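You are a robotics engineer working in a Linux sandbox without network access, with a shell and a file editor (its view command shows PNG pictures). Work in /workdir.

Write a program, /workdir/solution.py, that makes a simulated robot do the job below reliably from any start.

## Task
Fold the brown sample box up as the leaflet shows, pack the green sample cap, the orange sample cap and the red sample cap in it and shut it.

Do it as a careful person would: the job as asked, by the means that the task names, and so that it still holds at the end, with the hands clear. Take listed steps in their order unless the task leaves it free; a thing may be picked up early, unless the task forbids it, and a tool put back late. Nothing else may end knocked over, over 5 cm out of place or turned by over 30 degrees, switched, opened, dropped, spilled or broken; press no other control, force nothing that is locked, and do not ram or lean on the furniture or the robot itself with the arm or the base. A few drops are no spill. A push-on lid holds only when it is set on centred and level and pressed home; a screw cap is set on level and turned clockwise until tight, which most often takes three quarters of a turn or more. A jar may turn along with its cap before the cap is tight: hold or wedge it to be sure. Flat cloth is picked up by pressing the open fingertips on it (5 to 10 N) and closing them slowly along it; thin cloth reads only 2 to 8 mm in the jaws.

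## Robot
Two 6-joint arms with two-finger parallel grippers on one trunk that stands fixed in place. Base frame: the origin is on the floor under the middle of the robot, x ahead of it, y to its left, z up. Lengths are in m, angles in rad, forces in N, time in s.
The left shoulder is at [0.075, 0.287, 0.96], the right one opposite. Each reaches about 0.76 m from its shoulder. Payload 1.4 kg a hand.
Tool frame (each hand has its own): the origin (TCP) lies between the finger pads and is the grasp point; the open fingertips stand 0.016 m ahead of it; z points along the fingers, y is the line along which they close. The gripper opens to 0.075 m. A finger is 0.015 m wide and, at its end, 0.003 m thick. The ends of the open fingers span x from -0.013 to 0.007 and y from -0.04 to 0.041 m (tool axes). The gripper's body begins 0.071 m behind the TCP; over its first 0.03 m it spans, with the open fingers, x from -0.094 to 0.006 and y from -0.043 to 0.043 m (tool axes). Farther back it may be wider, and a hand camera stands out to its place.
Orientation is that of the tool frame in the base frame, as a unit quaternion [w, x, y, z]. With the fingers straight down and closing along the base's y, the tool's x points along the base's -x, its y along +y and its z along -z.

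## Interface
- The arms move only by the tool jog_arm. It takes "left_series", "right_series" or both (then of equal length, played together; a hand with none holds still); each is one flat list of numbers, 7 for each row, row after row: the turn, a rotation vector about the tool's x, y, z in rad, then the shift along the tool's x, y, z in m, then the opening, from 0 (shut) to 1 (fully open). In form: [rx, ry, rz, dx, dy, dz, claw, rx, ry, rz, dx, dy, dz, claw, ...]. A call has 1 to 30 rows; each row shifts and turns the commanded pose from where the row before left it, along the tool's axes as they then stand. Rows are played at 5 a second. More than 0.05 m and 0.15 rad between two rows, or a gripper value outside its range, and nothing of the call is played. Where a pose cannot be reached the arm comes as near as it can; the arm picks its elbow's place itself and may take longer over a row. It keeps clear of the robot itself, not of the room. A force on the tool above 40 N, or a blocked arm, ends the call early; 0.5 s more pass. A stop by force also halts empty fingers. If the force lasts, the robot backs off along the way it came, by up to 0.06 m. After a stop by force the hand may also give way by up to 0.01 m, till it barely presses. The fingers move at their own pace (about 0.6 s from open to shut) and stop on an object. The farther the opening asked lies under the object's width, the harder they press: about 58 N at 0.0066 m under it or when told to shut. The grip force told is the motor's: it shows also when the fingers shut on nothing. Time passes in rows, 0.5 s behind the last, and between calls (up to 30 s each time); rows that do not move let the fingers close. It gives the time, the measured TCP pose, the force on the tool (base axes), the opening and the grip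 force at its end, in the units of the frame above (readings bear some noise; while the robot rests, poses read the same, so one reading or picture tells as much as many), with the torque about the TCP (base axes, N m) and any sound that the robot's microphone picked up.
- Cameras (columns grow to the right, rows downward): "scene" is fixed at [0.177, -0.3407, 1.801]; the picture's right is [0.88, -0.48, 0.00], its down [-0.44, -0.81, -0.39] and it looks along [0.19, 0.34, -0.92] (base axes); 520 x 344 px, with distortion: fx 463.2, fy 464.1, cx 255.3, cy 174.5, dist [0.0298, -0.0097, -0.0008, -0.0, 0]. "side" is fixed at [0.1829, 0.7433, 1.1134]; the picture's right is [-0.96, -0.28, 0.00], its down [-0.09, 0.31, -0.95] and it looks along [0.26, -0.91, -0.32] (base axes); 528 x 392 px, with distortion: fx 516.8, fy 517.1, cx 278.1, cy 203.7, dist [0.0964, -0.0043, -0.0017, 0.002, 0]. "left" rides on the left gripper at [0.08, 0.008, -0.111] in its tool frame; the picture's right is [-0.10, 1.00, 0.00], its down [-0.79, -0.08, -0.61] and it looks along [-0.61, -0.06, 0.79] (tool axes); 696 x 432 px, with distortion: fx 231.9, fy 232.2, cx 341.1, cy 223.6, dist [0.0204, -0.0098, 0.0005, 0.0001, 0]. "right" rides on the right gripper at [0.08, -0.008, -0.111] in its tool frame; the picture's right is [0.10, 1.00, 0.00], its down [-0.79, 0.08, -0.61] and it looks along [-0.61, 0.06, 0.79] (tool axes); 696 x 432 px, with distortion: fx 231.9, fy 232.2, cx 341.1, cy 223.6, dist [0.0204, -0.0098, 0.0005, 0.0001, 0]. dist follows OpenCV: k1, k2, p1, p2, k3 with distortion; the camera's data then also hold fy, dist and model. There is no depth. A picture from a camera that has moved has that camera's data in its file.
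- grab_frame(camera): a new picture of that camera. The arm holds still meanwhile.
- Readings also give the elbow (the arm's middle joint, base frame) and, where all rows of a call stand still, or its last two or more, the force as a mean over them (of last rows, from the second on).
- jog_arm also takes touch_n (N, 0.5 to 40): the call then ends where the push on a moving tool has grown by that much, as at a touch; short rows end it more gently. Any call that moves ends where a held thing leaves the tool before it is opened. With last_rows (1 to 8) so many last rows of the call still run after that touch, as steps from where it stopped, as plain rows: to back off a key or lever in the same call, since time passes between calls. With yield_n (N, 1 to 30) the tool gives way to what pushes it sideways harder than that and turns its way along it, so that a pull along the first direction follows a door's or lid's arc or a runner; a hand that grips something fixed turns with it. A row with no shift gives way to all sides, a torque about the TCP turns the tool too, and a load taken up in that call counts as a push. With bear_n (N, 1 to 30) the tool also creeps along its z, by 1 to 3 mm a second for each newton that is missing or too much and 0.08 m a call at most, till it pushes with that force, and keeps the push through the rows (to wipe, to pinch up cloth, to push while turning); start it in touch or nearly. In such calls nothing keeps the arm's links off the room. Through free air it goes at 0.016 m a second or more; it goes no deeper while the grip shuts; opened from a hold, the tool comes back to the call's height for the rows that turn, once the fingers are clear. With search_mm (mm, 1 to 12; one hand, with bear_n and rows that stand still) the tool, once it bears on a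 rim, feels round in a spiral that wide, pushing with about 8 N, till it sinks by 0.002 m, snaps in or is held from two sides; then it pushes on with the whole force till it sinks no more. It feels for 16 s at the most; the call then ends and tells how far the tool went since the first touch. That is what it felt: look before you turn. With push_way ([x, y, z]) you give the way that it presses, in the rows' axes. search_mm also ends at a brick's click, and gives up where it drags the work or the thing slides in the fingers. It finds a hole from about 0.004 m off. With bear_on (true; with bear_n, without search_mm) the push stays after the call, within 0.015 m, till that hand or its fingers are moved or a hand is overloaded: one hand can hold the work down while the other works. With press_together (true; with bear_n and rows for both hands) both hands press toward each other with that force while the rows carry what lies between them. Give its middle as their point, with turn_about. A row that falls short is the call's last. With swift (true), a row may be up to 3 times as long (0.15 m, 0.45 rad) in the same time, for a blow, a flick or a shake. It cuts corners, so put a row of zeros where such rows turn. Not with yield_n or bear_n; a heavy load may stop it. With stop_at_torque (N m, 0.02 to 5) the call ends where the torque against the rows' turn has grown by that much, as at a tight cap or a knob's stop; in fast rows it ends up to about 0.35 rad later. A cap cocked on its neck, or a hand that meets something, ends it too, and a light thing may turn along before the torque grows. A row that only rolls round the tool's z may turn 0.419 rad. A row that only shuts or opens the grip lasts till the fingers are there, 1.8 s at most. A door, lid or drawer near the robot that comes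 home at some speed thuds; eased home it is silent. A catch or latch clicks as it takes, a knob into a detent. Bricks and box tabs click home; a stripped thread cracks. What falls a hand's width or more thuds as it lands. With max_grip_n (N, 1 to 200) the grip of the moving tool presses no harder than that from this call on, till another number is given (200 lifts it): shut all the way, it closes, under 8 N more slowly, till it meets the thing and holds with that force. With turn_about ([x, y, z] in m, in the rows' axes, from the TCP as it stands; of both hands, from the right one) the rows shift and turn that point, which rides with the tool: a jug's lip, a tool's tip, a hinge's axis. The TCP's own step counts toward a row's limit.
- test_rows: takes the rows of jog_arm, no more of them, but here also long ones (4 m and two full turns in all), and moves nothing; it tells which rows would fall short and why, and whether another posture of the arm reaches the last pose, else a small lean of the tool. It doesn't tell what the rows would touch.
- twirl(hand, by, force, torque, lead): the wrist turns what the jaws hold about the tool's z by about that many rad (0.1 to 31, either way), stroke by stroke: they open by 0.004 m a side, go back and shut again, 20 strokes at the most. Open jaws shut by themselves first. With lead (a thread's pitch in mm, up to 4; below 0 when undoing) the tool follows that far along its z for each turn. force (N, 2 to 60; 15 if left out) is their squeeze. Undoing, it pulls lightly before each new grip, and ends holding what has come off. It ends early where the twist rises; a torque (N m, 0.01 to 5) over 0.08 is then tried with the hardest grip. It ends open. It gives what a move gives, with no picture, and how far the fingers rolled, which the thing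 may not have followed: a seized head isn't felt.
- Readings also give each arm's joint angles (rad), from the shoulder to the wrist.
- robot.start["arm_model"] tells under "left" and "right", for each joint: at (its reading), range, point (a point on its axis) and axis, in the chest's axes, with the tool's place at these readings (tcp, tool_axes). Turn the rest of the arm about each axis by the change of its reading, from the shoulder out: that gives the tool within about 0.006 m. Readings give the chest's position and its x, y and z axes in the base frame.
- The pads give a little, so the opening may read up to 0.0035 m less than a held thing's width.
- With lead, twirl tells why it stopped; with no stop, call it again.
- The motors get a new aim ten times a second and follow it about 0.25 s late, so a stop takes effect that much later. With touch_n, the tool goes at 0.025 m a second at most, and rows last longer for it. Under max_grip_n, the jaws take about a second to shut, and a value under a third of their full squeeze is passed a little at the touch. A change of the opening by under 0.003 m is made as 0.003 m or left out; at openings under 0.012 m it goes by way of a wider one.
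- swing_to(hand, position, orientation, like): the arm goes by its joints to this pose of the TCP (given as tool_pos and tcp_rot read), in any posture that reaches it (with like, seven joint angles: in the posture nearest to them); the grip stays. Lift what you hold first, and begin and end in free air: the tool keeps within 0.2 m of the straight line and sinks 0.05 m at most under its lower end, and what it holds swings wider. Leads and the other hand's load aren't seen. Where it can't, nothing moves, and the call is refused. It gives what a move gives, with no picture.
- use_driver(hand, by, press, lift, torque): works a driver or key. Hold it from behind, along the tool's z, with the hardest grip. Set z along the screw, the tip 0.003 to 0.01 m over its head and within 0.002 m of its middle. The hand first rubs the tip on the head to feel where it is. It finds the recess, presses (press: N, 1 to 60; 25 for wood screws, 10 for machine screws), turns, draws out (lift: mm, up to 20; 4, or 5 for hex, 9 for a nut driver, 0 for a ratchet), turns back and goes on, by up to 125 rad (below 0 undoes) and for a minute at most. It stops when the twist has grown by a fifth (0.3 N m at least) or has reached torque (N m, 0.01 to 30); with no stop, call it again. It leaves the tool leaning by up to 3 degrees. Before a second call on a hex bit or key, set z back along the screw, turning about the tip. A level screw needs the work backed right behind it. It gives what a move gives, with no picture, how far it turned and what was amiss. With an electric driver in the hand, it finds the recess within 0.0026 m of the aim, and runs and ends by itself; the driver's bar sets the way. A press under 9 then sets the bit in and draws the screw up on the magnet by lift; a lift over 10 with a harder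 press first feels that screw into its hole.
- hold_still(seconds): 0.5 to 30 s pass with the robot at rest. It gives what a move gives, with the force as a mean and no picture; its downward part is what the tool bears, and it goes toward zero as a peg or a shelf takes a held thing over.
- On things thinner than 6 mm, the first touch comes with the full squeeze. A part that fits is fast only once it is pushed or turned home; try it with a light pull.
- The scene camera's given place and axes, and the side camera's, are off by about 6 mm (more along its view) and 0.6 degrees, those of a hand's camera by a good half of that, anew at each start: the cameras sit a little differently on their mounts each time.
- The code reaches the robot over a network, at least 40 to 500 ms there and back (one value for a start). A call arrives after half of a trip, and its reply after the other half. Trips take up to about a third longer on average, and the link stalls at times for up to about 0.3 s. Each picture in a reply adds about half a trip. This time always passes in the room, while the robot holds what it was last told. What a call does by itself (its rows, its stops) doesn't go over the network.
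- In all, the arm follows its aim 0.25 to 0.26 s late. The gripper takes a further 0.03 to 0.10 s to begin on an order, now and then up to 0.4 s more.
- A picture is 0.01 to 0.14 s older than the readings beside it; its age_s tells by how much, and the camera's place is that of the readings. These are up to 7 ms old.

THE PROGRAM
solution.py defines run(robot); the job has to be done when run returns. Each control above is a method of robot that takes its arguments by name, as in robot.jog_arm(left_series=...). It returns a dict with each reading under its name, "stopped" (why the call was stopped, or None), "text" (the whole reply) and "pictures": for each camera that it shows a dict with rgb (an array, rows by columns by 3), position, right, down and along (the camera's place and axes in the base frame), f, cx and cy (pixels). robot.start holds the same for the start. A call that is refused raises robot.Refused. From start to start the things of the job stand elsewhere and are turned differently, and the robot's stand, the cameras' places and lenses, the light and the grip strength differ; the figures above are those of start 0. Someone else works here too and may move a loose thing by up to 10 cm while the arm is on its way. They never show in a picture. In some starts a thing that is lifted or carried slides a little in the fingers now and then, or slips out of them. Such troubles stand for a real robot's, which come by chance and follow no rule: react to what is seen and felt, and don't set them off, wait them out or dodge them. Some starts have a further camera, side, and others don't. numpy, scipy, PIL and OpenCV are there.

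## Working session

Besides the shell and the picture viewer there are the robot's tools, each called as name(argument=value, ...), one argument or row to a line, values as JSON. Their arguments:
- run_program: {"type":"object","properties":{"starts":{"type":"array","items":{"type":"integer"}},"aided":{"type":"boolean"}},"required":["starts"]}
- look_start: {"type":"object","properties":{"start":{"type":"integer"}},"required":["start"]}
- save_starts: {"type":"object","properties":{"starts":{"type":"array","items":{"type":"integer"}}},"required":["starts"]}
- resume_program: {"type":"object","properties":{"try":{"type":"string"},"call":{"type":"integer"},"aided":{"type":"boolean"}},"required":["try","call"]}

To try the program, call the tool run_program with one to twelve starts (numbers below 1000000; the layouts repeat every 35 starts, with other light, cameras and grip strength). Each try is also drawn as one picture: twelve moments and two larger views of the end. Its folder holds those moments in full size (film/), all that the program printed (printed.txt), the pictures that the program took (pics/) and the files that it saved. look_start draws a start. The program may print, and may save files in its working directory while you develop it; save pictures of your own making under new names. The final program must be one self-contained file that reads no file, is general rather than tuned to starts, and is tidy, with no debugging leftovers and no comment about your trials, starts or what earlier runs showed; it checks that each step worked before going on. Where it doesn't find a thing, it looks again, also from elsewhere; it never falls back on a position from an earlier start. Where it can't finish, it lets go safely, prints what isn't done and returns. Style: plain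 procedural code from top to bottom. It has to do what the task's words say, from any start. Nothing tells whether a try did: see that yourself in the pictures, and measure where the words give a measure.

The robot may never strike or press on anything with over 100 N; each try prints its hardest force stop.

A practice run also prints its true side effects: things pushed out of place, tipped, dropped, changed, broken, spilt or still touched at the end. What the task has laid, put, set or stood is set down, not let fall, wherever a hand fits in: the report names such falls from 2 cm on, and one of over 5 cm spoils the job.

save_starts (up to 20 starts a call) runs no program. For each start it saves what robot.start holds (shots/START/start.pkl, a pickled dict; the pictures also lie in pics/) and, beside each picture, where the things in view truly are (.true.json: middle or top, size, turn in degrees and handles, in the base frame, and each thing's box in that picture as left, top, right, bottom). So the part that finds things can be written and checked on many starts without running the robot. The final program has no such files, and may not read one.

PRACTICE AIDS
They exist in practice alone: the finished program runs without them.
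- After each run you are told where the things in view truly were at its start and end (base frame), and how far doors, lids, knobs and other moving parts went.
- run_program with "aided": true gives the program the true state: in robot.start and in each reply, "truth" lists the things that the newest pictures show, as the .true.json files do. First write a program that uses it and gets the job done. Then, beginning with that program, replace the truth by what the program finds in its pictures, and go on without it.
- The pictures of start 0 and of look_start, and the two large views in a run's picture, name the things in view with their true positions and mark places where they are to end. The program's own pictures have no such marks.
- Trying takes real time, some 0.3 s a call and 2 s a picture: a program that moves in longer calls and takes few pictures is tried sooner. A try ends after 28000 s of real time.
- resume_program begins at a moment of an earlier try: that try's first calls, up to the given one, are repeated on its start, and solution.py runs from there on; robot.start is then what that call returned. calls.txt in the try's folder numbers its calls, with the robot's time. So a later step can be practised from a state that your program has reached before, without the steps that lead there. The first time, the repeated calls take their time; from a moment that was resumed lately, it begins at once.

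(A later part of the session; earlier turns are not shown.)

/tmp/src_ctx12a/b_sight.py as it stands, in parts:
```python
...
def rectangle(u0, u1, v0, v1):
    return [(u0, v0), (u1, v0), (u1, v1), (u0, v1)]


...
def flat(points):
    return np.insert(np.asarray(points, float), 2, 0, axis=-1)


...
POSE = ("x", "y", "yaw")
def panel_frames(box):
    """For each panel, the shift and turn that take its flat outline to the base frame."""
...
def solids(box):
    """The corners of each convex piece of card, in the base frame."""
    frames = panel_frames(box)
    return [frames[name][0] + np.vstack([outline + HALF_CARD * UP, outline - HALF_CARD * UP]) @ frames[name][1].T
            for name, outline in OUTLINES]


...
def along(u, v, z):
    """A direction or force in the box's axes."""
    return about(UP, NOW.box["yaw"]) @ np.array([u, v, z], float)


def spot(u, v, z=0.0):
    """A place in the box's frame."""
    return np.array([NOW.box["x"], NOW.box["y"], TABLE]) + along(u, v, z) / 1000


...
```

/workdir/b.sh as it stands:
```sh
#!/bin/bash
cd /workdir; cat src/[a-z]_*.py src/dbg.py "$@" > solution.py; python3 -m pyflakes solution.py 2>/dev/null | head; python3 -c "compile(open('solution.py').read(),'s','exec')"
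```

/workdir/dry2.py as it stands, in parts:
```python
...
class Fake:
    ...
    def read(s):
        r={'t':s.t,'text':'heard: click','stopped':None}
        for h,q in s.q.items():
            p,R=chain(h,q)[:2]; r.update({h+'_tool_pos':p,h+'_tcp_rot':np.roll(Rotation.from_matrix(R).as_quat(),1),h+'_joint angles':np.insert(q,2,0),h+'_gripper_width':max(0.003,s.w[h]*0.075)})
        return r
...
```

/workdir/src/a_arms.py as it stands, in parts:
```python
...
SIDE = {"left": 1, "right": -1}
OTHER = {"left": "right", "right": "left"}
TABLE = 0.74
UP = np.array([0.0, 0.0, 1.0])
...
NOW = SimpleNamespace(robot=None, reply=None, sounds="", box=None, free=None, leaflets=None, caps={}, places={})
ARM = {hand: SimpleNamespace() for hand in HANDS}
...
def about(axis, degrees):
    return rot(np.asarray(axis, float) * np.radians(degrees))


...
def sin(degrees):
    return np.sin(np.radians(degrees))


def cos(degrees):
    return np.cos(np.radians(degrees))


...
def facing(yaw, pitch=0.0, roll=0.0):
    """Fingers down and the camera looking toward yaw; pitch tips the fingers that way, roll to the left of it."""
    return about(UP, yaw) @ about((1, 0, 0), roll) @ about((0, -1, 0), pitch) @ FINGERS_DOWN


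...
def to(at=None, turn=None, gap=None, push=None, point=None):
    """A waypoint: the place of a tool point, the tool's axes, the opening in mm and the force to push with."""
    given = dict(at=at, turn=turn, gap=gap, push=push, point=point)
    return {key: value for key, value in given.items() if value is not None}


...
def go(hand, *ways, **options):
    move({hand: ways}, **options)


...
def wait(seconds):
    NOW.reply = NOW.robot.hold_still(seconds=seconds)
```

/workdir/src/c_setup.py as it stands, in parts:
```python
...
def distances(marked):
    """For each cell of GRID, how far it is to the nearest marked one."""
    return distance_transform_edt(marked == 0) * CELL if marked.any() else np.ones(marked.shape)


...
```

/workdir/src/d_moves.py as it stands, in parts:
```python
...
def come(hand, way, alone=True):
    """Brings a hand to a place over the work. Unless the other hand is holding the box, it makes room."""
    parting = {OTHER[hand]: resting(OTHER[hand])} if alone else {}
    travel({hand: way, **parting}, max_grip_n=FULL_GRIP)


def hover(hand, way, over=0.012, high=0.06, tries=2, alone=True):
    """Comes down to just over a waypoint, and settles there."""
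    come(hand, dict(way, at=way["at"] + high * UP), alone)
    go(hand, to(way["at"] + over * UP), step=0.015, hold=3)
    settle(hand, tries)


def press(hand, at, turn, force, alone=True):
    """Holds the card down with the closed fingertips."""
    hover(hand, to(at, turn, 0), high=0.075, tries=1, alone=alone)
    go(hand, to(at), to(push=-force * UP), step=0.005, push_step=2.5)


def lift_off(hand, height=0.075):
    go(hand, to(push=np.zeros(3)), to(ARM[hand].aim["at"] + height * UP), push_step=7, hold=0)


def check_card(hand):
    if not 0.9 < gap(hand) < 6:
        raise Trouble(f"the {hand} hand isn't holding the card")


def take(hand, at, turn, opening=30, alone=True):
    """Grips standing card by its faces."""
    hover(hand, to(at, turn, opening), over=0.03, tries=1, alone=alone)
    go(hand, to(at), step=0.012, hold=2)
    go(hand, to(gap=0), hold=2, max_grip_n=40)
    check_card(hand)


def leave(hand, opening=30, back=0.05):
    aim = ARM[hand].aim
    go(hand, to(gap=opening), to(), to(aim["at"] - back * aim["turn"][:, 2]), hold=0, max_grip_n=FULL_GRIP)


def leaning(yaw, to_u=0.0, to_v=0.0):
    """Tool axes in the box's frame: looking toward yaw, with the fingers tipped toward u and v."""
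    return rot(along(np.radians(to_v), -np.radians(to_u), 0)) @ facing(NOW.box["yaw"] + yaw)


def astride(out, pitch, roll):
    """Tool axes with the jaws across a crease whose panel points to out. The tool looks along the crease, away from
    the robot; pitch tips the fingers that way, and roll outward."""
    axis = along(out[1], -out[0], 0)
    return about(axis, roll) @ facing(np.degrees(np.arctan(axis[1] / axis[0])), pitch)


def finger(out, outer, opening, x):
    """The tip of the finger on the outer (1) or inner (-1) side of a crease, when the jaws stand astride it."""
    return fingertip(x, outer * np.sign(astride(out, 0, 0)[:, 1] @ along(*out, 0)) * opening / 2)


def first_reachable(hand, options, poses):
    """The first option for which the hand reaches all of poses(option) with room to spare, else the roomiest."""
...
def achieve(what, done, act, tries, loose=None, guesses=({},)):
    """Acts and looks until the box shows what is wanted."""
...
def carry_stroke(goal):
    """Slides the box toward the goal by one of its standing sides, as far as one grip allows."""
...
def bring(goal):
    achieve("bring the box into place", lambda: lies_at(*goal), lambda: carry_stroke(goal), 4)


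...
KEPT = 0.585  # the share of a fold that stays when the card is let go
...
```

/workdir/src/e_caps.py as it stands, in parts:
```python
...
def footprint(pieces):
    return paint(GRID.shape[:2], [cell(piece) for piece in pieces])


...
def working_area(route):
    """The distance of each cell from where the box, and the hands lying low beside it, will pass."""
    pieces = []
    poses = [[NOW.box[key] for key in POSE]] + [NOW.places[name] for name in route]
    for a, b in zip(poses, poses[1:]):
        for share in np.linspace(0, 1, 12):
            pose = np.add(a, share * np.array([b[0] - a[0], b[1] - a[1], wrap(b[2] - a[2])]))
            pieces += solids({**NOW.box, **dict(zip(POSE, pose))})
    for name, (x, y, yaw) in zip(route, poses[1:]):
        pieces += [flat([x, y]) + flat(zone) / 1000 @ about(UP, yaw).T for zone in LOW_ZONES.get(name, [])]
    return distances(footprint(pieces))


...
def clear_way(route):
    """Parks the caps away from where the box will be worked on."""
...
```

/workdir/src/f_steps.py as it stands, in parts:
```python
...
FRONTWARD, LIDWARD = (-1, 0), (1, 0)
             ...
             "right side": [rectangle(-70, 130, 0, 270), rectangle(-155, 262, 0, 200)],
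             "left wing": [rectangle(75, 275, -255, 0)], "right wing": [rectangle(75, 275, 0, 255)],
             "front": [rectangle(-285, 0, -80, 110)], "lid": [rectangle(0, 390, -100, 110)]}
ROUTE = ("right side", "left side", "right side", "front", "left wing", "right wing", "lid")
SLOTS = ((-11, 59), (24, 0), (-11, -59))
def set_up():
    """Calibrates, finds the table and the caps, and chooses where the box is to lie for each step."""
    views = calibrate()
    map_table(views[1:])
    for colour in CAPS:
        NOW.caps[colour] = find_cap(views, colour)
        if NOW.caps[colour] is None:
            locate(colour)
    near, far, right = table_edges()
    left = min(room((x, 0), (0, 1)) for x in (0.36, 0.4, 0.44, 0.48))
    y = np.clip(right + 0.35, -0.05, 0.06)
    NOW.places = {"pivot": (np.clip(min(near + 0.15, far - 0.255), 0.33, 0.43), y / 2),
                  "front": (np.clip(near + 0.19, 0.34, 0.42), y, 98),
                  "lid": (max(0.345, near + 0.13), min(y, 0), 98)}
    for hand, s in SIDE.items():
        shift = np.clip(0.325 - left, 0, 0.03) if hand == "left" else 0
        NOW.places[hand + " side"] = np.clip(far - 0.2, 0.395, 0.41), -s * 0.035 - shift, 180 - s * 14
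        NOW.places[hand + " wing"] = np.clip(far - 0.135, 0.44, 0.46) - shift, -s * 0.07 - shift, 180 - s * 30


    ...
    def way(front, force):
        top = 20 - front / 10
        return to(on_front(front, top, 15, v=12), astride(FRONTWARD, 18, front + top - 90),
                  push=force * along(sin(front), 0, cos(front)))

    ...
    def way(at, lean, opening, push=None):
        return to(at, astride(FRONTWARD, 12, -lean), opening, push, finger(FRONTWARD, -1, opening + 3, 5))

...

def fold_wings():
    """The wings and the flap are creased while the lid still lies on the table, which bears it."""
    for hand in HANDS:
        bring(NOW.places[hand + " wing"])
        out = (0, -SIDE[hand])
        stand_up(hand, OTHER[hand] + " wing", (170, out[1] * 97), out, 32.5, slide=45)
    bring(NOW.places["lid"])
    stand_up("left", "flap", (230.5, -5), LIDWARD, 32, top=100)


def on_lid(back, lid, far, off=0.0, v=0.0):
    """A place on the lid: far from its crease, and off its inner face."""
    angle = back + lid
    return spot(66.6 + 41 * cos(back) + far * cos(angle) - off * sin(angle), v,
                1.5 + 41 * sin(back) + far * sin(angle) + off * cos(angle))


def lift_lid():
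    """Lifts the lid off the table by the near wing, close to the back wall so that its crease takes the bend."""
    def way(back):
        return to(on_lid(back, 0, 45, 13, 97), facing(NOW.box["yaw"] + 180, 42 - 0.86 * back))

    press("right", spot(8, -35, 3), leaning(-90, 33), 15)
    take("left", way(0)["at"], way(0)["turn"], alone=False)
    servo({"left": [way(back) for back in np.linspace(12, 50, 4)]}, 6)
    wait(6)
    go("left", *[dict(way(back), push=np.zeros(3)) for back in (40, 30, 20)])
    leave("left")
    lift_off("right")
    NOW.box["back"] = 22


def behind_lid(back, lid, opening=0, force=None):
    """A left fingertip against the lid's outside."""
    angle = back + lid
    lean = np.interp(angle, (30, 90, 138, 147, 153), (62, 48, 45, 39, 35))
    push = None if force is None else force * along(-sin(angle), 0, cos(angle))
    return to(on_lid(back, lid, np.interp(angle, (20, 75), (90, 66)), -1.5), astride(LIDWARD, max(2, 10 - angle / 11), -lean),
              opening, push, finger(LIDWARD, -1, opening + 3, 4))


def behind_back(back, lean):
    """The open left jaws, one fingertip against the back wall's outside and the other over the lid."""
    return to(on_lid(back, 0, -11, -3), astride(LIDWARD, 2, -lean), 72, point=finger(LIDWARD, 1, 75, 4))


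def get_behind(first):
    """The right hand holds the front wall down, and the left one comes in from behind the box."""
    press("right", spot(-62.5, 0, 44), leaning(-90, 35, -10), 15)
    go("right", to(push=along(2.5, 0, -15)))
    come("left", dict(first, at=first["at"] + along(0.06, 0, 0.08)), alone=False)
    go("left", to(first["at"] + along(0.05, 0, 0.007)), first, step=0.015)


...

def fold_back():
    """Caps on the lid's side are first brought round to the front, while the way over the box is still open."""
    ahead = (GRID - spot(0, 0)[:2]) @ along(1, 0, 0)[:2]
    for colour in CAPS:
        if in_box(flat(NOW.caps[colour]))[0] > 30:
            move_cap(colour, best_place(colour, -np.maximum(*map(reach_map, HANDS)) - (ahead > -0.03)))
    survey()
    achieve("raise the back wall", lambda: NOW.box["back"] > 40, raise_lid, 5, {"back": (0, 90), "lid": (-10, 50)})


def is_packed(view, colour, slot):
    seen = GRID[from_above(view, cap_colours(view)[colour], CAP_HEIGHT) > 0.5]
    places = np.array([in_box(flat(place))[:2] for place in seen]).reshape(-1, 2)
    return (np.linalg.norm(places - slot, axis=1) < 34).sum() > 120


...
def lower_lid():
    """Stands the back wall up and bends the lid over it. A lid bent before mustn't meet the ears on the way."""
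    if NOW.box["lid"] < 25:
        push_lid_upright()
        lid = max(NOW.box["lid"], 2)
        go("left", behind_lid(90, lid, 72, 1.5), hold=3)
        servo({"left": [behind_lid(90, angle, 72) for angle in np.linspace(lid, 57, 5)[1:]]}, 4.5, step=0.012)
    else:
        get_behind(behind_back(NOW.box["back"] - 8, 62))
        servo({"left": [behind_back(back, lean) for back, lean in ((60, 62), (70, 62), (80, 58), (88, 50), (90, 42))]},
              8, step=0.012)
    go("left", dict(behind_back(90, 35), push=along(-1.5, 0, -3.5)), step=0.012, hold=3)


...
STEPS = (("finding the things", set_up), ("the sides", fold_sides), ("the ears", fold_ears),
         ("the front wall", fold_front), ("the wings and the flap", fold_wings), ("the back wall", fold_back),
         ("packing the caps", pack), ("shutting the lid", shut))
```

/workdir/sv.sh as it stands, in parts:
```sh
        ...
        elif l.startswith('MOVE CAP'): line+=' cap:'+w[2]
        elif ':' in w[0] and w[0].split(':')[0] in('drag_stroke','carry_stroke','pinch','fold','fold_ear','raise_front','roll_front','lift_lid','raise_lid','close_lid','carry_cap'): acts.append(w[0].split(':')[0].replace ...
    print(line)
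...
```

```bash
cd /workdir; cp -r src /tmp/src_ctx12b; python3 - <<'E'
def sub(f,a,b,n=1):
    s=open(f).read(); assert s.count(a)>=1,(f,a); assert n==0 or s.count(a)==n,(f,a,s.count(a)); open(f,'w').write(s.replace(a,b))
A='src/a_arms.py'; C='src/c_setup.py'; D='src/d_moves.py'; E='src/e_caps.py'; F='src/f_steps.py'
sub(D,'''def hover(hand, way, over=0.012, high=0.06, tries=2, alone=True):
    """Comes down to just over a waypoint, and settles there."""
    come(hand, dict(way, at=way["at"] + high * UP), alone)
    go(hand, to(way["at"] + over * UP), step=0.015, hold=3)''','''def hover(hand, way, over=0.012, high=0.06, tries=2, alone=True, up=UP):
    """Comes down to just over a waypoint, and settles there."""
    come(hand, dict(way, at=way["at"] + high * up), alone)
    go(hand, to(way["at"] + over * up), step=0.015, hold=3)''')
sub(D,'''def take(hand, at, turn, opening=30, alone=True):
    """Grips standing card by its faces."""
    hover(hand, to(at, turn, opening), over=0.03, tries=1, alone=alone)''','''def take(hand, at, turn, opening=30, high=0.06, alone=True):
    """Grips standing card by its faces."""
    hover(hand, to(at, turn, opening), 0.03, high, 1, alone, -turn[:, 2])''')
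sub(D,'lambda: carry_stroke(goal), 4)','lambda: carry_stroke(goal), 7)')
sub(E,'''            pieces += solids({**NOW.box, **dict(zip(POSE, pose))})
''','''            pieces += [solid[solid[:, 2] < TABLE + 0.05] for solid in solids({**NOW.box, **dict(zip(POSE, pose))})]
''')
sub(E,'return distances(footprint(pieces))','return distances(footprint([piece for piece in pieces if len(piece)]))')
sub(F,'''             "left wing": [rectangle(75, 275, -255, 0)], "right wing": [rectangle(75, 275, 0, 255)],
''','')
sub(F,'"front", "left wing", "right wing", "lid")','"front", "lid")')
sub(F,'''        NOW.places[hand + " side"] = np.clip(far - 0.2, 0.395, 0.41), -s * 0.035 - shift, 180 - s * 14
        NOW.places[hand + " wing"] = np.clip(far - 0.135, 0.44, 0.46) - shift, -s * 0.07 - shift, 180 - s * 30
''','''        NOW.places[hand + " side"] = x, -s * 0.035 - shift, 180 - s * 14
        NOW.places[hand + " wing"] = x, -s * 0.02 - shift, 180 - s * 42
''')
sub(F,'    y = np.clip(right + 0.35, -0.05, 0.06)\n','    x, y = np.clip(far - 0.2, 0.395, 0.41), np.clip(right + 0.35, -0.05, 0.06)\n')
s=open(F).read()
a=s.index('def fold_wings'); b=s.index('def on_lid'); s=s[:a]+s[b:]
a=s.index('def lift_lid'); b=s.index('def behind_back')
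s=s[:a]+'''def behind_lid(back, lid, opening=0, force=None):
    """A left fingertip against the lid's outside. While the lid is low, that is near its free edge."""
    angle = back + lid
    far = np.interp(angle, (30, 85), (132 if NOW.box["flap"] < 30 else 90, 66))
    lean = np.interp(angle, (30, 90, 138, 147, 153), (62, 48, 45, 39, 35))
    push = None if force is None else force * along(-sin(angle), 0, cos(angle))
    return to(on_lid(back, lid, far, -1.5), astride(LIDWARD, max(2, 14 - angle / 8), -lean), opening, push,
              finger(LIDWARD, -1, opening + 3, 4))


'''+s[b:]
a=s.index('def get_behind'); b=s.index('def fold_back')
s=s[:a]+'''def hold_front_wall():
    press("right", spot(-62.5, 0, 44), leaning(-90, 35, -10), 15)
    go("right", to(push=along(2.5, 0, -15)))


def get_behind(first):
    """The left hand comes in from behind the box."""
    come("left", dict(first, at=first["at"] + along(0.055, 0, 0.08)), alone=False)
    go("left", to(first["at"] + along(0.045, 0, 0.007)), first, step=0.015)


def prop_lid():
    """Tips the box by its far side, so that a left finger gets under the flat lid."""
    def pose(tilt, heading):
        edge, tip = spot(-68, 0), about(along(0, -1, 0), tilt)
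        return edge + tip @ (spot(15, -102, 22) - edge), tip @ facing(NOW.box["yaw"] + heading)

    heading = first_reachable("right", (0, 180), lambda option: [pose(tilt, option) for tilt in (0, 10)])
    take("right", *pose(0, heading))
    go("right", to(*pose(10, heading)), turn_step=0.04, hold=2)
    check_card("right")
    get_behind(behind_lid(4, 0))
    go("right", to(*pose(4, heading)), turn_step=0.04, hold=2)
    leave("right", back=0.06)


def push_lid_upright(back, lid):
    go("left", *[behind_lid(angle, max(lid, 0), force=1) for angle in np.linspace(back, 90, 8)], step=0.015)


def draw_back(hand, u):
    aim = ARM[hand].aim
    go(hand, to(aim["at"] + along(u / 1000, 0, 0.02), push=np.zeros(3)), hold=0)


def raise_lid():
    """The lid is the lever: the crease under the back wall bears most, and takes the bend."""
    back, lid = NOW.box["back"], NOW.box["lid"]
    lying = back + lid < 16
    if lying:
        prop_lid()
    press("right", spot(8, -35, 3), leaning(-90, 33), 15, alone=not lying)
    if not lying:
        get_behind(behind_lid(back - 12, lid))
    push_lid_upright(max(back, 8), lid)
    go("left", behind_lid(90, 7, force=1.5))
    wait(8)
    go("left", *[behind_lid(angle, 0, force=0) for angle in (80, 65, 50, 35)], step=0.015)
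    draw_back("left", 50)
    lift_off("right")
    NOW.box["back"] = 48


'''+s[b:]
a=s.index('def is_packed')
s=s[:a]+'''def fold_on_lid(hand, name, grip, slants, top):
    """Takes a wing or the flap by its faces at a place on the blank, turns it to top degrees and eases it back.
    The fingers come down along the lid, slanting in from the hand's own side."""
    def pose(angle, slant):
        place, turn = panel_frames({**NOW.box, name: angle})[name]
        x, z = flat([sin(slant), SIDE[hand] * cos(slant)]), flat([-cos(slant), SIDE[hand] * sin(slant)])
        return place + turn @ flat(grip) / 1000, turn @ np.array([x, np.cross(z, x), z]).T

    def arc(slant):
        return [pose(angle, slant) for angle in np.linspace(NOW.box[name], top, 11)]

    slant = first_reachable(hand, slants, arc)
    if name == "flap":
        hold_front_wall()
    else:
        press(OTHER[hand], spot(-20, 0, 3), facing(SIDE[hand] * 30, 10, SIDE[hand] * 10), 12)
    take(hand, *arc(slant)[0], 40, 0.085, alone=False)
    go(hand, *[to(*step) for step in arc(slant)[1:]], turn_step=0.14, hold=2)
    check_card(hand)
    wait(8)
    go(hand, *[to(*pose(angle, slant)) for angle in np.linspace(top, top * KEPT, 4)], turn_step=0.14)
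    leave(hand)
    lift_off(OTHER[hand])
    NOW.box[name] = top * KEPT


def fold_wings():
    clear_way(("left wing", "right wing", "lid"))
    jobs = [(hand + " wing", hand, OTHER[hand] + " wing", (196, -s * 117), (27, 22, 32, 17), 153) for hand, s in SIDE.items()]
    for place, hand, name, grip, slants, top in jobs + [("lid", "left", "flap", (248, 0), range(-6, -36, -3), 100)]:
        bring(NOW.places[place])
        achieve("fold the " + name, lambda: NOW.box[name] > top * KEPT - 14, lambda: fold_on_lid(hand, name, grip, slants, top),
                4, {name: (0, 110), "back": (30, 70)})


'''+s[a:]
s=s.replace('''    if NOW.box["lid"] < 25:
        push_lid_upright()
        lid = max(NOW.box["lid"], 2)
''','''    back, lid = NOW.box["back"], max(NOW.box["lid"], 2)
    hold_front_wall()
    if lid < 25:
        get_behind(behind_lid(back - 14, lid))
        push_lid_upright(back, lid)
''').replace('get_behind(behind_back(NOW.box["back"] - 8, 62))','get_behind(behind_back(back - 8, 62))')
s=s.replace('''("the wings and the flap", fold_wings), ("the back wall", fold_back),''','''("the back wall", fold_back), ("the wings and the flap", fold_wings),''')
s=s.replace('''    """Caps on the lid's side are first brought round to the front, while the way over the box is still open."""
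''','''    """Caps on the lid's side are first brought round to the front, while the way over the box is still open."""
    bring(NOW.places["lid"])
''')
open(F,'w').write(s)
sub('src/dbg.py',"'lift_lid'","'lift_lid'",0) if 0 else 0
E
sed -i "s/'fold_ear','raise_front'/'fold_ear','fold_on_lid','raise_front'/" sv.sh; grep -n "STEPS" src/*.py | head -3; python3 dry2.py -v 1 7 | cut -c1-200
```

```text
src/dbg.py:104:ALL=STEPS; STEPS=tuple(wrap_step(*s) for s in STEPS); _run=run
src/f_steps.py:363:STEPS = (("finding the things", set_up), ("the sides", fold_sides), ("the ears", fold_ears),
src/z_run.py:14:    for done, (_, step) in enumerate(STEPS):
1 0.15 0.64 -0.35 raise the back wall: the box lies out of the right hand's reach
Stopped: couldn't raise the back wall. Not done: the back wall, the wings and the flap, packing the caps, shutting the lid.
t653 g[25 27]>[23 45]
   pr2 fr14 pl2 fl14 er[0 0] er[9 0] el[0 0] el[9 0] pr0
      leafB 3 carry_cap<carry_cap<move_cap<clear_way r[ 60 -26  75]
      table 13 fork<raise_front<fold_front r[ 35 -14  74]
      table 13 fork<fold<stand_up<fold_sides l[42  9 74]
      plate 19 take<fold_ear<fold_ears r[ 29 -11  76]
      plate 22 carry_cap<carry_cap<move_cap<fold_back l[ 22 -12  75]
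      leafB 24 drag_stroke<fold_sides l[48 10 78] r[ 30 -21  78]
      arms 24 fold_ear<fold_ears r[ 42 -13  77]
      box 25 roll_front<fold_front r[34 -3 79]
      leafB 25 come<carry_cap<carry_cap<move_cap l[27 30 91] r[ 53 -18  83]
      box 27 press<fold_ear<fold_ears l[42  2 74]
      box 27 come<hover<take<fold_ear r[ 29 -11  82]
7 0.30 0.73 -0.35 raise the back wall: the box lies out of the right hand's reach
Stopped: couldn't raise the back wall. Not done: the back wall, the wings and the flap, packing the caps, shutting the lid.
t668 g[50 37]>[35 45]
   pr2 fr14 pl2 fl14 er[0 0] er[9 0] el[0 0] el[9 0] pr0
      table 13 fork<raise_front<fold_front r[ 43 -14  74]
      table 13 fork<fold<stand_up<fold_sides r[42 -9 74]
      leafL 19 carry_cap<carry_cap<move_cap<clear_way l[35 45 78]
      plate 19 take<fold_ear<fold_ears r[ 29 -11  76]
      leafL 21 come<carry_cap<carry_cap<move_cap l[50 37 83] r[ 27 -34  91]
      arms 24 fold_ear<fold_ears r[ 42 -13  77]
      box 25 roll_front<fold_front r[42 -3 79]
      box 27 press<fold_ear<fold_ears l[42  2 74]
      box 27 come<hover<take<fold_ear r[ 29 -11  82]
```

```bash
cd /workdir && ls && wc -l src/*.py && cat src/f_steps.py
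```

```text
b.sh
cal.py
cal2.py
cal3.py
callat.sh
d2.py
d2.sh
design.py
dry.py
dry2.py
exp
fit0.py
geo.py
kfit.py
kfit2.py
kin.py
last.sh
ld.py
lg.py
lib0.py
lib1.py
lib2.py
lib3.py
maps.pkl
maps.py
mk.sh
mont.py
out.txt
pics
poses.pkl
probe.pkl
runs
s2.sh
scan.py
shots
show.sh
solution.py
src
start0
sv.sh
t.py
t2.py
v
vis.py
wing.py
  339 src/a_arms.py
  270 src/b_sight.py
  169 src/c_setup.py
  301 src/d_moves.py
  117 src/dbg.py
  150 src/e_caps.py
  365 src/f_steps.py
   22 src/z_run.py
 1733 total

# ---------------------------------------------------------------- the steps

FRONTWARD, LIDWARD = (-1, 0), (1, 0)
FLEX = 0.0005  # how far a fingertip gives sideways, unseen by the joints, for each newton
# Where a hand lies low on the table beside the box, for each of the box's working places
LOW_ZONES = {"left side": [rectangle(-70, 130, -270, 0), rectangle(-155, 262, -200, 0)],
             "right side": [rectangle(-70, 130, 0, 270), rectangle(-155, 262, 0, 200)],
             "front": [rectangle(-285, 0, -80, 110)], "lid": [rectangle(0, 390, -100, 110)]}
ROUTE = ("right side", "left side", "right side", "front", "lid")
SLOTS = ((-11, 59), (24, 0), (-11, -59))


def set_up():
    """Calibrates, finds the table and the caps, and chooses where the box is to lie for each step."""
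    views = calibrate()
    map_table(views[1:])
    for colour in CAPS:
        NOW.caps[colour] = find_cap(views, colour)
        if NOW.caps[colour] is None:
            locate(colour)
    near, far, right = table_edges()
    left = min(room((x, 0), (0, 1)) for x in (0.36, 0.4, 0.44, 0.48))
    x, y = np.clip(far - 0.2, 0.395, 0.41), np.clip(right + 0.35, -0.05, 0.06)
    NOW.places = {"pivot": (np.clip(min(near + 0.15, far - 0.255), 0.33, 0.43), y / 2),
                  "front": (np.clip(near + 0.19, 0.34, 0.42), y, 98),
                  "lid": (max(0.345, near + 0.13), min(y, 0), 98)}
    for hand, s in SIDE.items():
        shift = np.clip(0.325 - left, 0, 0.03) if hand == "left" else 0
        NOW.places[hand + " side"] = x, -s * 0.035 - shift, 180 - s * 14
        NOW.places[hand + " wing"] = x, -s * 0.02 - shift, 180 - s * 42


def fold_sides():
    """The blank is turned lid toward the robot, so that each hand has the other-named side next to it."""
    clear_way(ROUTE)
    for hand in HANDS[::-1]:
        goal = NOW.places[hand + " side"]
        if hand == "right":
            achieve("turn the blank round", lambda: lies_at(*goal), lambda: drag_stroke(goal, NOW.places["pivot"]), 14)
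        bring(goal)
        out = (0, -SIDE[hand])
        stand_up(hand, OTHER[hand] + " side", (20, out[1] * 101.5), out, 41, slide=70)


def fold_ear(hand, name):
    """Grips an ear from above and twists it in, its tip lifted over the slots, while the other hand holds the base."""
    side, end = SIDE[OTHER[hand]], PANELS[name][2][0]
    hinge = np.array([end * 63.2, side * (101.5 + 22.5 * cos(NOW.box[OTHER[hand] + " side"]))])

    def pose(angle, pitch):
        way, lift = np.array([end * cos(angle), -side * sin(angle)]), min(angle, 90) / 30
        heading = NOW.box["yaw"] + np.degrees(np.arctan2(way[1], way[0]))
        return spot(*hinge + 33 * way, 23 + lift), facing(heading, pitch + lift)

    def arc(option):
        return [pose(angle, option[1]) for angle in np.linspace(option[0], 147, 10)]

    options = [(start, pitch) for start in np.arange(max(0, NOW.box[name]), 120, 3) for pitch in (0, 3, 6, 9)]
    start, pitch = first_reachable(hand, sorted(options, key=sum), arc)
    press(OTHER[hand], spot(0, -side * 54, 3), leaning(180, -5, side * 27), 9)
    take(hand, pose((start + NOW.box[name]) / 2, pitch)[0], pose(start, pitch)[1], 40, alone=False)
    go(hand, *[to(*step) for step in arc((start, pitch))[1:]], turn_step=0.14, hold=2)
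    check_card(hand)
    wait(8)
    go(hand, *[to(*pose(angle, pitch)) for angle in np.linspace(147, 87, 4)], turn_step=0.14)
    leave(hand)
    lift_off(OTHER[hand])
    NOW.box[name] = 87


def fold_ears():
    for hand in HANDS[::-1]:
        for name in (OTHER[hand] + " front ear", OTHER[hand] + " back ear"):
            bring(NOW.places[OTHER[hand] + " side"])
            achieve("fold the " + name, lambda: NOW.box[name] > 50, lambda: fold_ear(hand, name), 4, {name: (-30, 100)})
            NOW.box[name] = 87


def on_front(front, top, far, off=0.0, v=0.0):
    """A place on the straight inner wall: far from its crease, and off its outer face."""
    angle = front + top
    return spot(-66.7 - 41 * cos(front) - (6.8 + far) * cos(angle) - off * sin(angle), v,
                1.5 + 41 * sin(front) + (6.8 + far) * sin(angle) - off * cos(angle))


def hold_for_front():
    press("left", spot(25, -25, 3), leaning(-110, -38, -8), 16)


def raise_front():
    """Takes the inner wall and lifts the whole front by it, pulling inward so that the base crease takes the bend."""
    def way(front, force):
        top = 20 - front / 10
        return to(on_front(front, top, 15, v=12), astride(FRONTWARD, 18, front + top - 90),
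                  push=force * along(sin(front), 0, cos(front)))

    start_crease("right", ["top", "inner"], (-111, 10), FRONTWARD, 43.5, (0, 20))
    hold_for_front()
    fork("right", (-66.7, 12), FRONTWARD, 88, 66, 18, alone=False)
    go("right", *[way(front, 3.5) for front in np.linspace(12, 93, 8)], hold=2)
    wait(6)
    go("right", *[way(front, 0) for front in np.linspace(90, 55, 4)])
    leave("right", back=0.045)
    lift_off("left")
    NOW.box.update(front=52, top=16)


def roll_front():
    """One finger rolls the inner wall over and down; the jaws squeeze both walls together and press the tabs home."""
    def way(at, lean, opening, push=None):
        return to(at, astride(FRONTWARD, 12, -lean), opening, push, finger(FRONTWARD, -1, opening + 3, 5))

    def over(front, top, lean, opening, force, off=3):
        return way(on_front(front, top, 27, off), lean, opening, force * along(sin(front + top), 0, cos(front + top)))

    def inside(z, opening, lean=0):
        return way(spot(opening - 66.7, 0, z), lean, opening)

    hold_for_front()
    front, top = NOW.box["front"], NOW.box["top"] + NOW.box["inner"]
    if top < 70:
        first = over(front, top, 50, 45, 0, off=14)
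        come("right", dict(first, at=first["at"] + along(-0.02, 0, 0.04)), alone=False)
        go("right", first, hold=2)
        go("right", over(front + 3, top + 4, 50, 45, 0), over(72, top + 6, 48, 45, 1.5), over(90, top + 9, 45, 45, 3),
           over(90, 60, 38, 45, 4.5), over(90, 75, 30, 42, 5), over(90, 90, 22, 40, 4), step=0.01, hold=0)
    else:
        hover("right", way(spot(-70, 0, 52), 35, 43), over=0, alone=False)
        go("right", way(spot(-50, 0, 54), 30, 43, along(2, 0, 0)), way(spot(-31, 0, 48), 24, 41, along(2, 0, -1)), step=0.01)
    servo({"right": [inside(36, 35, 12), inside(28, 33, 4), inside(21, 31), inside(16, 29), inside(15, 27)]}, 14, step=0.008)
    go("right", *[inside(14, opening) for opening in (23, 19, 15, 10)], step=0.008)
    go("right", to(gap=0))
    go("right", to(), max_grip_n=12)
    for force in (12, 20, 26, 32):
        go("right", to(push=-force * UP), push_step=3, hold=2)
        if "click" in NOW.sounds:
            break
    go("right", to(push=np.zeros(3)), hold=0)
    leave("right", 35, 0.06)
    press("right", spot(-62, 0, 45), astride(FRONTWARD, 12, 0), 22, alone=False)
    lift_off("right")
    lift_off("left")


def fold_front():
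    clear_way(ROUTE[3:])
    bring(NOW.places["front"])
    achieve("raise the front wall", lambda: NOW.box["front"] > 35, raise_front, 3, {"front": (0, 90), "top": (0, 60)})
    achieve("roll the front wall over and lock it", lambda: NOW.box["front"] > 82, roll_front, 5,
            {"front": (30, 94), "top": (0, 92)},
            ({}, dict(front=89, top=89, inner=91), dict(front=52, top=54, inner=63)))
    NOW.box.update(front=89, top=89, inner=91)


def on_lid(back, lid, far, off=0.0, v=0.0):
    """A place on the lid: far from its crease, and off its inner face."""
    angle = back + lid
    return spot(66.6 + 41 * cos(back) + far * cos(angle) - off * sin(angle), v,
                1.5 + 41 * sin(back) + far * sin(angle) + off * cos(angle))


def behind_lid(back, lid, opening=0, force=None):
    """A left fingertip against the lid's outside. While the lid is low, that is near its free edge."""
    angle = back + lid
    far = np.interp(angle, (30, 85), (132 if NOW.box["flap"] < 30 else 90, 66))
    lean = np.interp(angle, (30, 90, 138, 147, 153), (62, 48, 45, 39, 35))
    push = None if force is None else force * along(-sin(angle), 0, cos(angle))
    return to(on_lid(back, lid, far, -1.5), astride(LIDWARD, max(2, 14 - angle / 8), -lean), opening, push,
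              finger(LIDWARD, -1, opening + 3, 4))


def behind_back(back, lean):
    """The open left jaws, one fingertip against the back wall's outside and the other over the lid."""
    return to(on_lid(back, 0, -11, -3), astride(LIDWARD, 2, -lean), 72, point=finger(LIDWARD, 1, 75, 4))


def hold_front_wall():
    press("right", spot(-62.5, 0, 44), leaning(-90, 35, -10), 15)
    go("right", to(push=along(2.5, 0, -15)))


def get_behind(first):
    """The left hand comes in from behind the box."""
    come("left", dict(first, at=first["at"] + along(0.055, 0, 0.08)), alone=False)
    go("left", to(first["at"] + along(0.045, 0, 0.007)), first, step=0.015)


def prop_lid():
    """Tips the box by its far side, so that a left finger gets under the flat lid."""
    def pose(tilt, heading):
        edge, tip = spot(-68, 0), about(along(0, -1, 0), tilt)
        return edge + tip @ (spot(15, -102, 22) - edge), tip @ facing(NOW.box["yaw"] + heading)

    heading = first_reachable("right", (0, 180), lambda option: [pose(tilt, option) for tilt in (0, 10)])
    take("right", *pose(0, heading))
    go("right", to(*pose(10, heading)), turn_step=0.04, hold=2)
    check_card("right")
    get_behind(behind_lid(4, 0))
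    go("right", to(*pose(4, heading)), turn_step=0.04, hold=2)
    leave("right", back=0.06)


def push_lid_upright(back, lid):
    go("left", *[behind_lid(angle, max(lid, 0), force=1) for angle in np.linspace(back, 90, 8)], step=0.015)


def draw_back(hand, u):
    aim = ARM[hand].aim
    go(hand, to(aim["at"] + along(u / 1000, 0, 0.02), push=np.zeros(3)), hold=0)


def raise_lid():
    """The lid is the lever: the crease under the back wall bears most, and takes the bend."""
    back, lid = NOW.box["back"], NOW.box["lid"]
    lying = back + lid < 16
    if lying:
        prop_lid()
    press("right", spot(8, -35, 3), leaning(-90, 33), 15, alone=not lying)
    if not lying:
        get_behind(behind_lid(back - 12, lid))
    push_lid_upright(max(back, 8), lid)
    go("left", behind_lid(90, 7, force=1.5))
    wait(8)
    go("left", *[behind_lid(angle, 0, force=0) for angle in (80, 65, 50, 35)], step=0.015)
    draw_back("left", 50)
    lift_off("right")
    NOW.box["back"] = 48


def fold_back():
    """Caps on the lid's side are first brought round to the front, while the way over the box is still open."""
    bring(NOW.places["lid"])
    ahead = (GRID - spot(0, 0)[:2]) @ along(1, 0, 0)[:2]
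    for colour in CAPS:
        if in_box(flat(NOW.caps[colour]))[0] > 30:
            move_cap(colour, best_place(colour, -np.maximum(*map(reach_map, HANDS)) - (ahead > -0.03)))
    survey()
    achieve("raise the back wall", lambda: NOW.box["back"] > 40, raise_lid, 5, {"back": (0, 90), "lid": (-10, 50)})


def fold_on_lid(hand, name, grip, slants, top):
    """Takes a wing or the flap by its faces at a place on the blank, turns it to top degrees and eases it back.
    The fingers come down along the lid, slanting in from the hand's own side."""
    def pose(angle, slant):
        place, turn = panel_frames({**NOW.box, name: angle})[name]
        x, z = flat([sin(slant), SIDE[hand] * cos(slant)]), flat([-cos(slant), SIDE[hand] * sin(slant)])
        return place + turn @ flat(grip) / 1000, turn @ np.array([x, np.cross(z, x), z]).T

    def arc(slant):
        return [pose(angle, slant) for angle in np.linspace(NOW.box[name], top, 11)]

    slant = first_reachable(hand, slants, arc)
    if name == "flap":
        hold_front_wall()
    else:
        press(OTHER[hand], spot(-20, 0, 3), facing(SIDE[hand] * 30, 10, SIDE[hand] * 10), 12)
    take(hand, *arc(slant)[0], 40, 0.085, alone=False)
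    go(hand, *[to(*step) for step in arc(slant)[1:]], turn_step=0.14, hold=2)
    check_card(hand)
    wait(8)
    go(hand, *[to(*pose(angle, slant)) for angle in np.linspace(top, top * KEPT, 4)], turn_step=0.14)
    leave(hand)
    lift_off(OTHER[hand])
    NOW.box[name] = top * KEPT


def fold_wings():
    clear_way(("left wing", "right wing", "lid"))
    jobs = [(hand + " wing", hand, OTHER[hand] + " wing", (196, -s * 117), (27, 22, 32, 17), 153) for hand, s in SIDE.items()]
    for place, hand, name, grip, slants, top in jobs + [("lid", "left", "flap", (248, 0), range(-6, -36, -3), 100)]:
        bring(NOW.places[place])
        achieve("fold the " + name, lambda: NOW.box[name] > top * KEPT - 14, lambda: fold_on_lid(hand, name, grip, slants, top),
                4, {name: (0, 110), "back": (30, 70)})


def is_packed(view, colour, slot):
    seen = GRID[from_above(view, cap_colours(view)[colour], CAP_HEIGHT) > 0.5]
    places = np.array([in_box(flat(place))[:2] for place in seen]).reshape(-1, 2)
    return (np.linalg.norm(places - slot, axis=1) < 34).sum() > 120


def pack():
    """The farther off a cap stands, the more the fingers lean to take it, and the farther off is its slot."""
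    loose = sorted(CAPS, key=lambda colour: norm(NOW.caps[colour] - shoulder("right")[:2]))
    slots = dict(zip(loose, SLOTS))
    for _ in range(3):
        for colour in loose:
            move_cap(colour, spot(*slots[colour])[:2], wrap(NOW.box["yaw"] - 90))
            survey()
        travel({"right": to(spot(0, -10, 110), facing(NOW.box["yaw"] - 90, 12), 75), "left": resting("left")}, hold=4)
        view = take_view("right")
        loose = [colour for colour in CAPS if not is_packed(view, colour, slots[colour])]
        if not loose:
            return
        for colour in loose:
            locate(colour)
    raise Trouble("the caps don't all lie in the box")


def lower_lid():
    """Stands the back wall up and bends the lid over it. A lid bent before mustn't meet the ears on the way."""
    back, lid = NOW.box["back"], max(NOW.box["lid"], 2)
    hold_front_wall()
    if lid < 25:
        get_behind(behind_lid(back - 14, lid))
        push_lid_upright(back, lid)
        go("left", behind_lid(90, lid, 72, 1.5), hold=3)
        servo({"left": [behind_lid(90, angle, 72) for angle in np.linspace(lid, 57, 5)[1:]]}, 4.5, step=0.012)
    else:
        get_behind(behind_back(back - 8, 62))
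        servo({"left": [behind_back(back, lean) for back, lean in ((60, 62), (70, 62), (80, 58), (88, 50), (90, 42))]},
              8, step=0.012)
    go("left", dict(behind_back(90, 35), push=along(-1.5, 0, -3.5)), step=0.012, hold=3)


def over_corner(lid, flap, force=0.0):
    """The right jaws astride the lid's front corner: the steered fingertip on the flap, the other over the lid."""
    at = on_lid(90, lid, 123 + 22 * cos(flap) + 1.5 * sin(flap), 22 * sin(flap) - 1.5 * cos(flap))
    return to(at + along(FLEX * force, 0, 0), astride(FRONTWARD, 12, 49 - lid), 38, along(force, 0, -force / 2),
              finger(FRONTWARD, 1, 38, 5))


def backstop(force):
    return to(behind_back(90, 35)["at"] - along(FLEX * force, 0, 0), push=along(-force, 0, 0))


def tuck_flap():
    """Bends the flap in, a little farther each time, until it goes down behind the front wall."""
    go("right", to(push=np.zeros(3)), to(spot(-80, 0, 62)), to(spot(-115, 0, 80)), to(spot(-110, 0, 125)), hold=0)
    go("right", over_corner(56, 20), over_corner(61, 35), hold=3)
    settle("right", tries=1)
    path = ((63, 45, 0), (64, 57, 1), (65, 70, 2.5), (66, 85, 4.5), (68, 94, 6))
    move({"left": [backstop(max(2, force)) for *_, force in path], "right": [over_corner(*step) for step in path]}, step=0.005)
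    for flap in range(100, 125, 6):
        above, below = (over_corner(lid, flap, 6.5) for lid in (70, 78))
        del above["push"], below["push"]
        servo({"left": [to()] * 2, "right": [above] * 2}, 11, step=0.005, hold=2)
        go("right", below, step=0.005, hold=3)
        short = in_box(where("right")[0]) - in_box(below["at"])
        if short[2] < 4 and short[0] > -7:
            return
    raise Trouble("the flap doesn't get past the front wall")


def close_lid():
    lower_lid()
    tuck_flap()
    level = astride(FRONTWARD, 12, 3)
    move({"left": [backstop(4), backstop(3)],
          "right": [to(spot(-61, 0, 60), level, push=along(1, 0, -3)), to(spot(-63, 0, 44.5), push=-9 * UP)]}, step=0.006, hold=2)
    wait(8)
    draw_back("left", 60)
    lift_off("right")


def shut():
    bring(NOW.places["lid"])
    achieve("shut the lid", lambda: NOW.box["back"] > 80 and NOW.box["back"] + NOW.box["lid"] > 173, close_lid, 5,
            {"back": (30, 94), "lid": (-10, 100)}, ({}, dict(back=88, lid=94, flap=84), dict(back=55, lid=55, flap=57)))


STEPS = (("finding the things", set_up), ("the sides", fold_sides), ("the ears", fold_ears),
         ("the front wall", fold_front), ("the back wall", fold_back), ("the wings and the flap", fold_wings),
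         ("packing the caps", pack), ("shutting the lid", shut))
```

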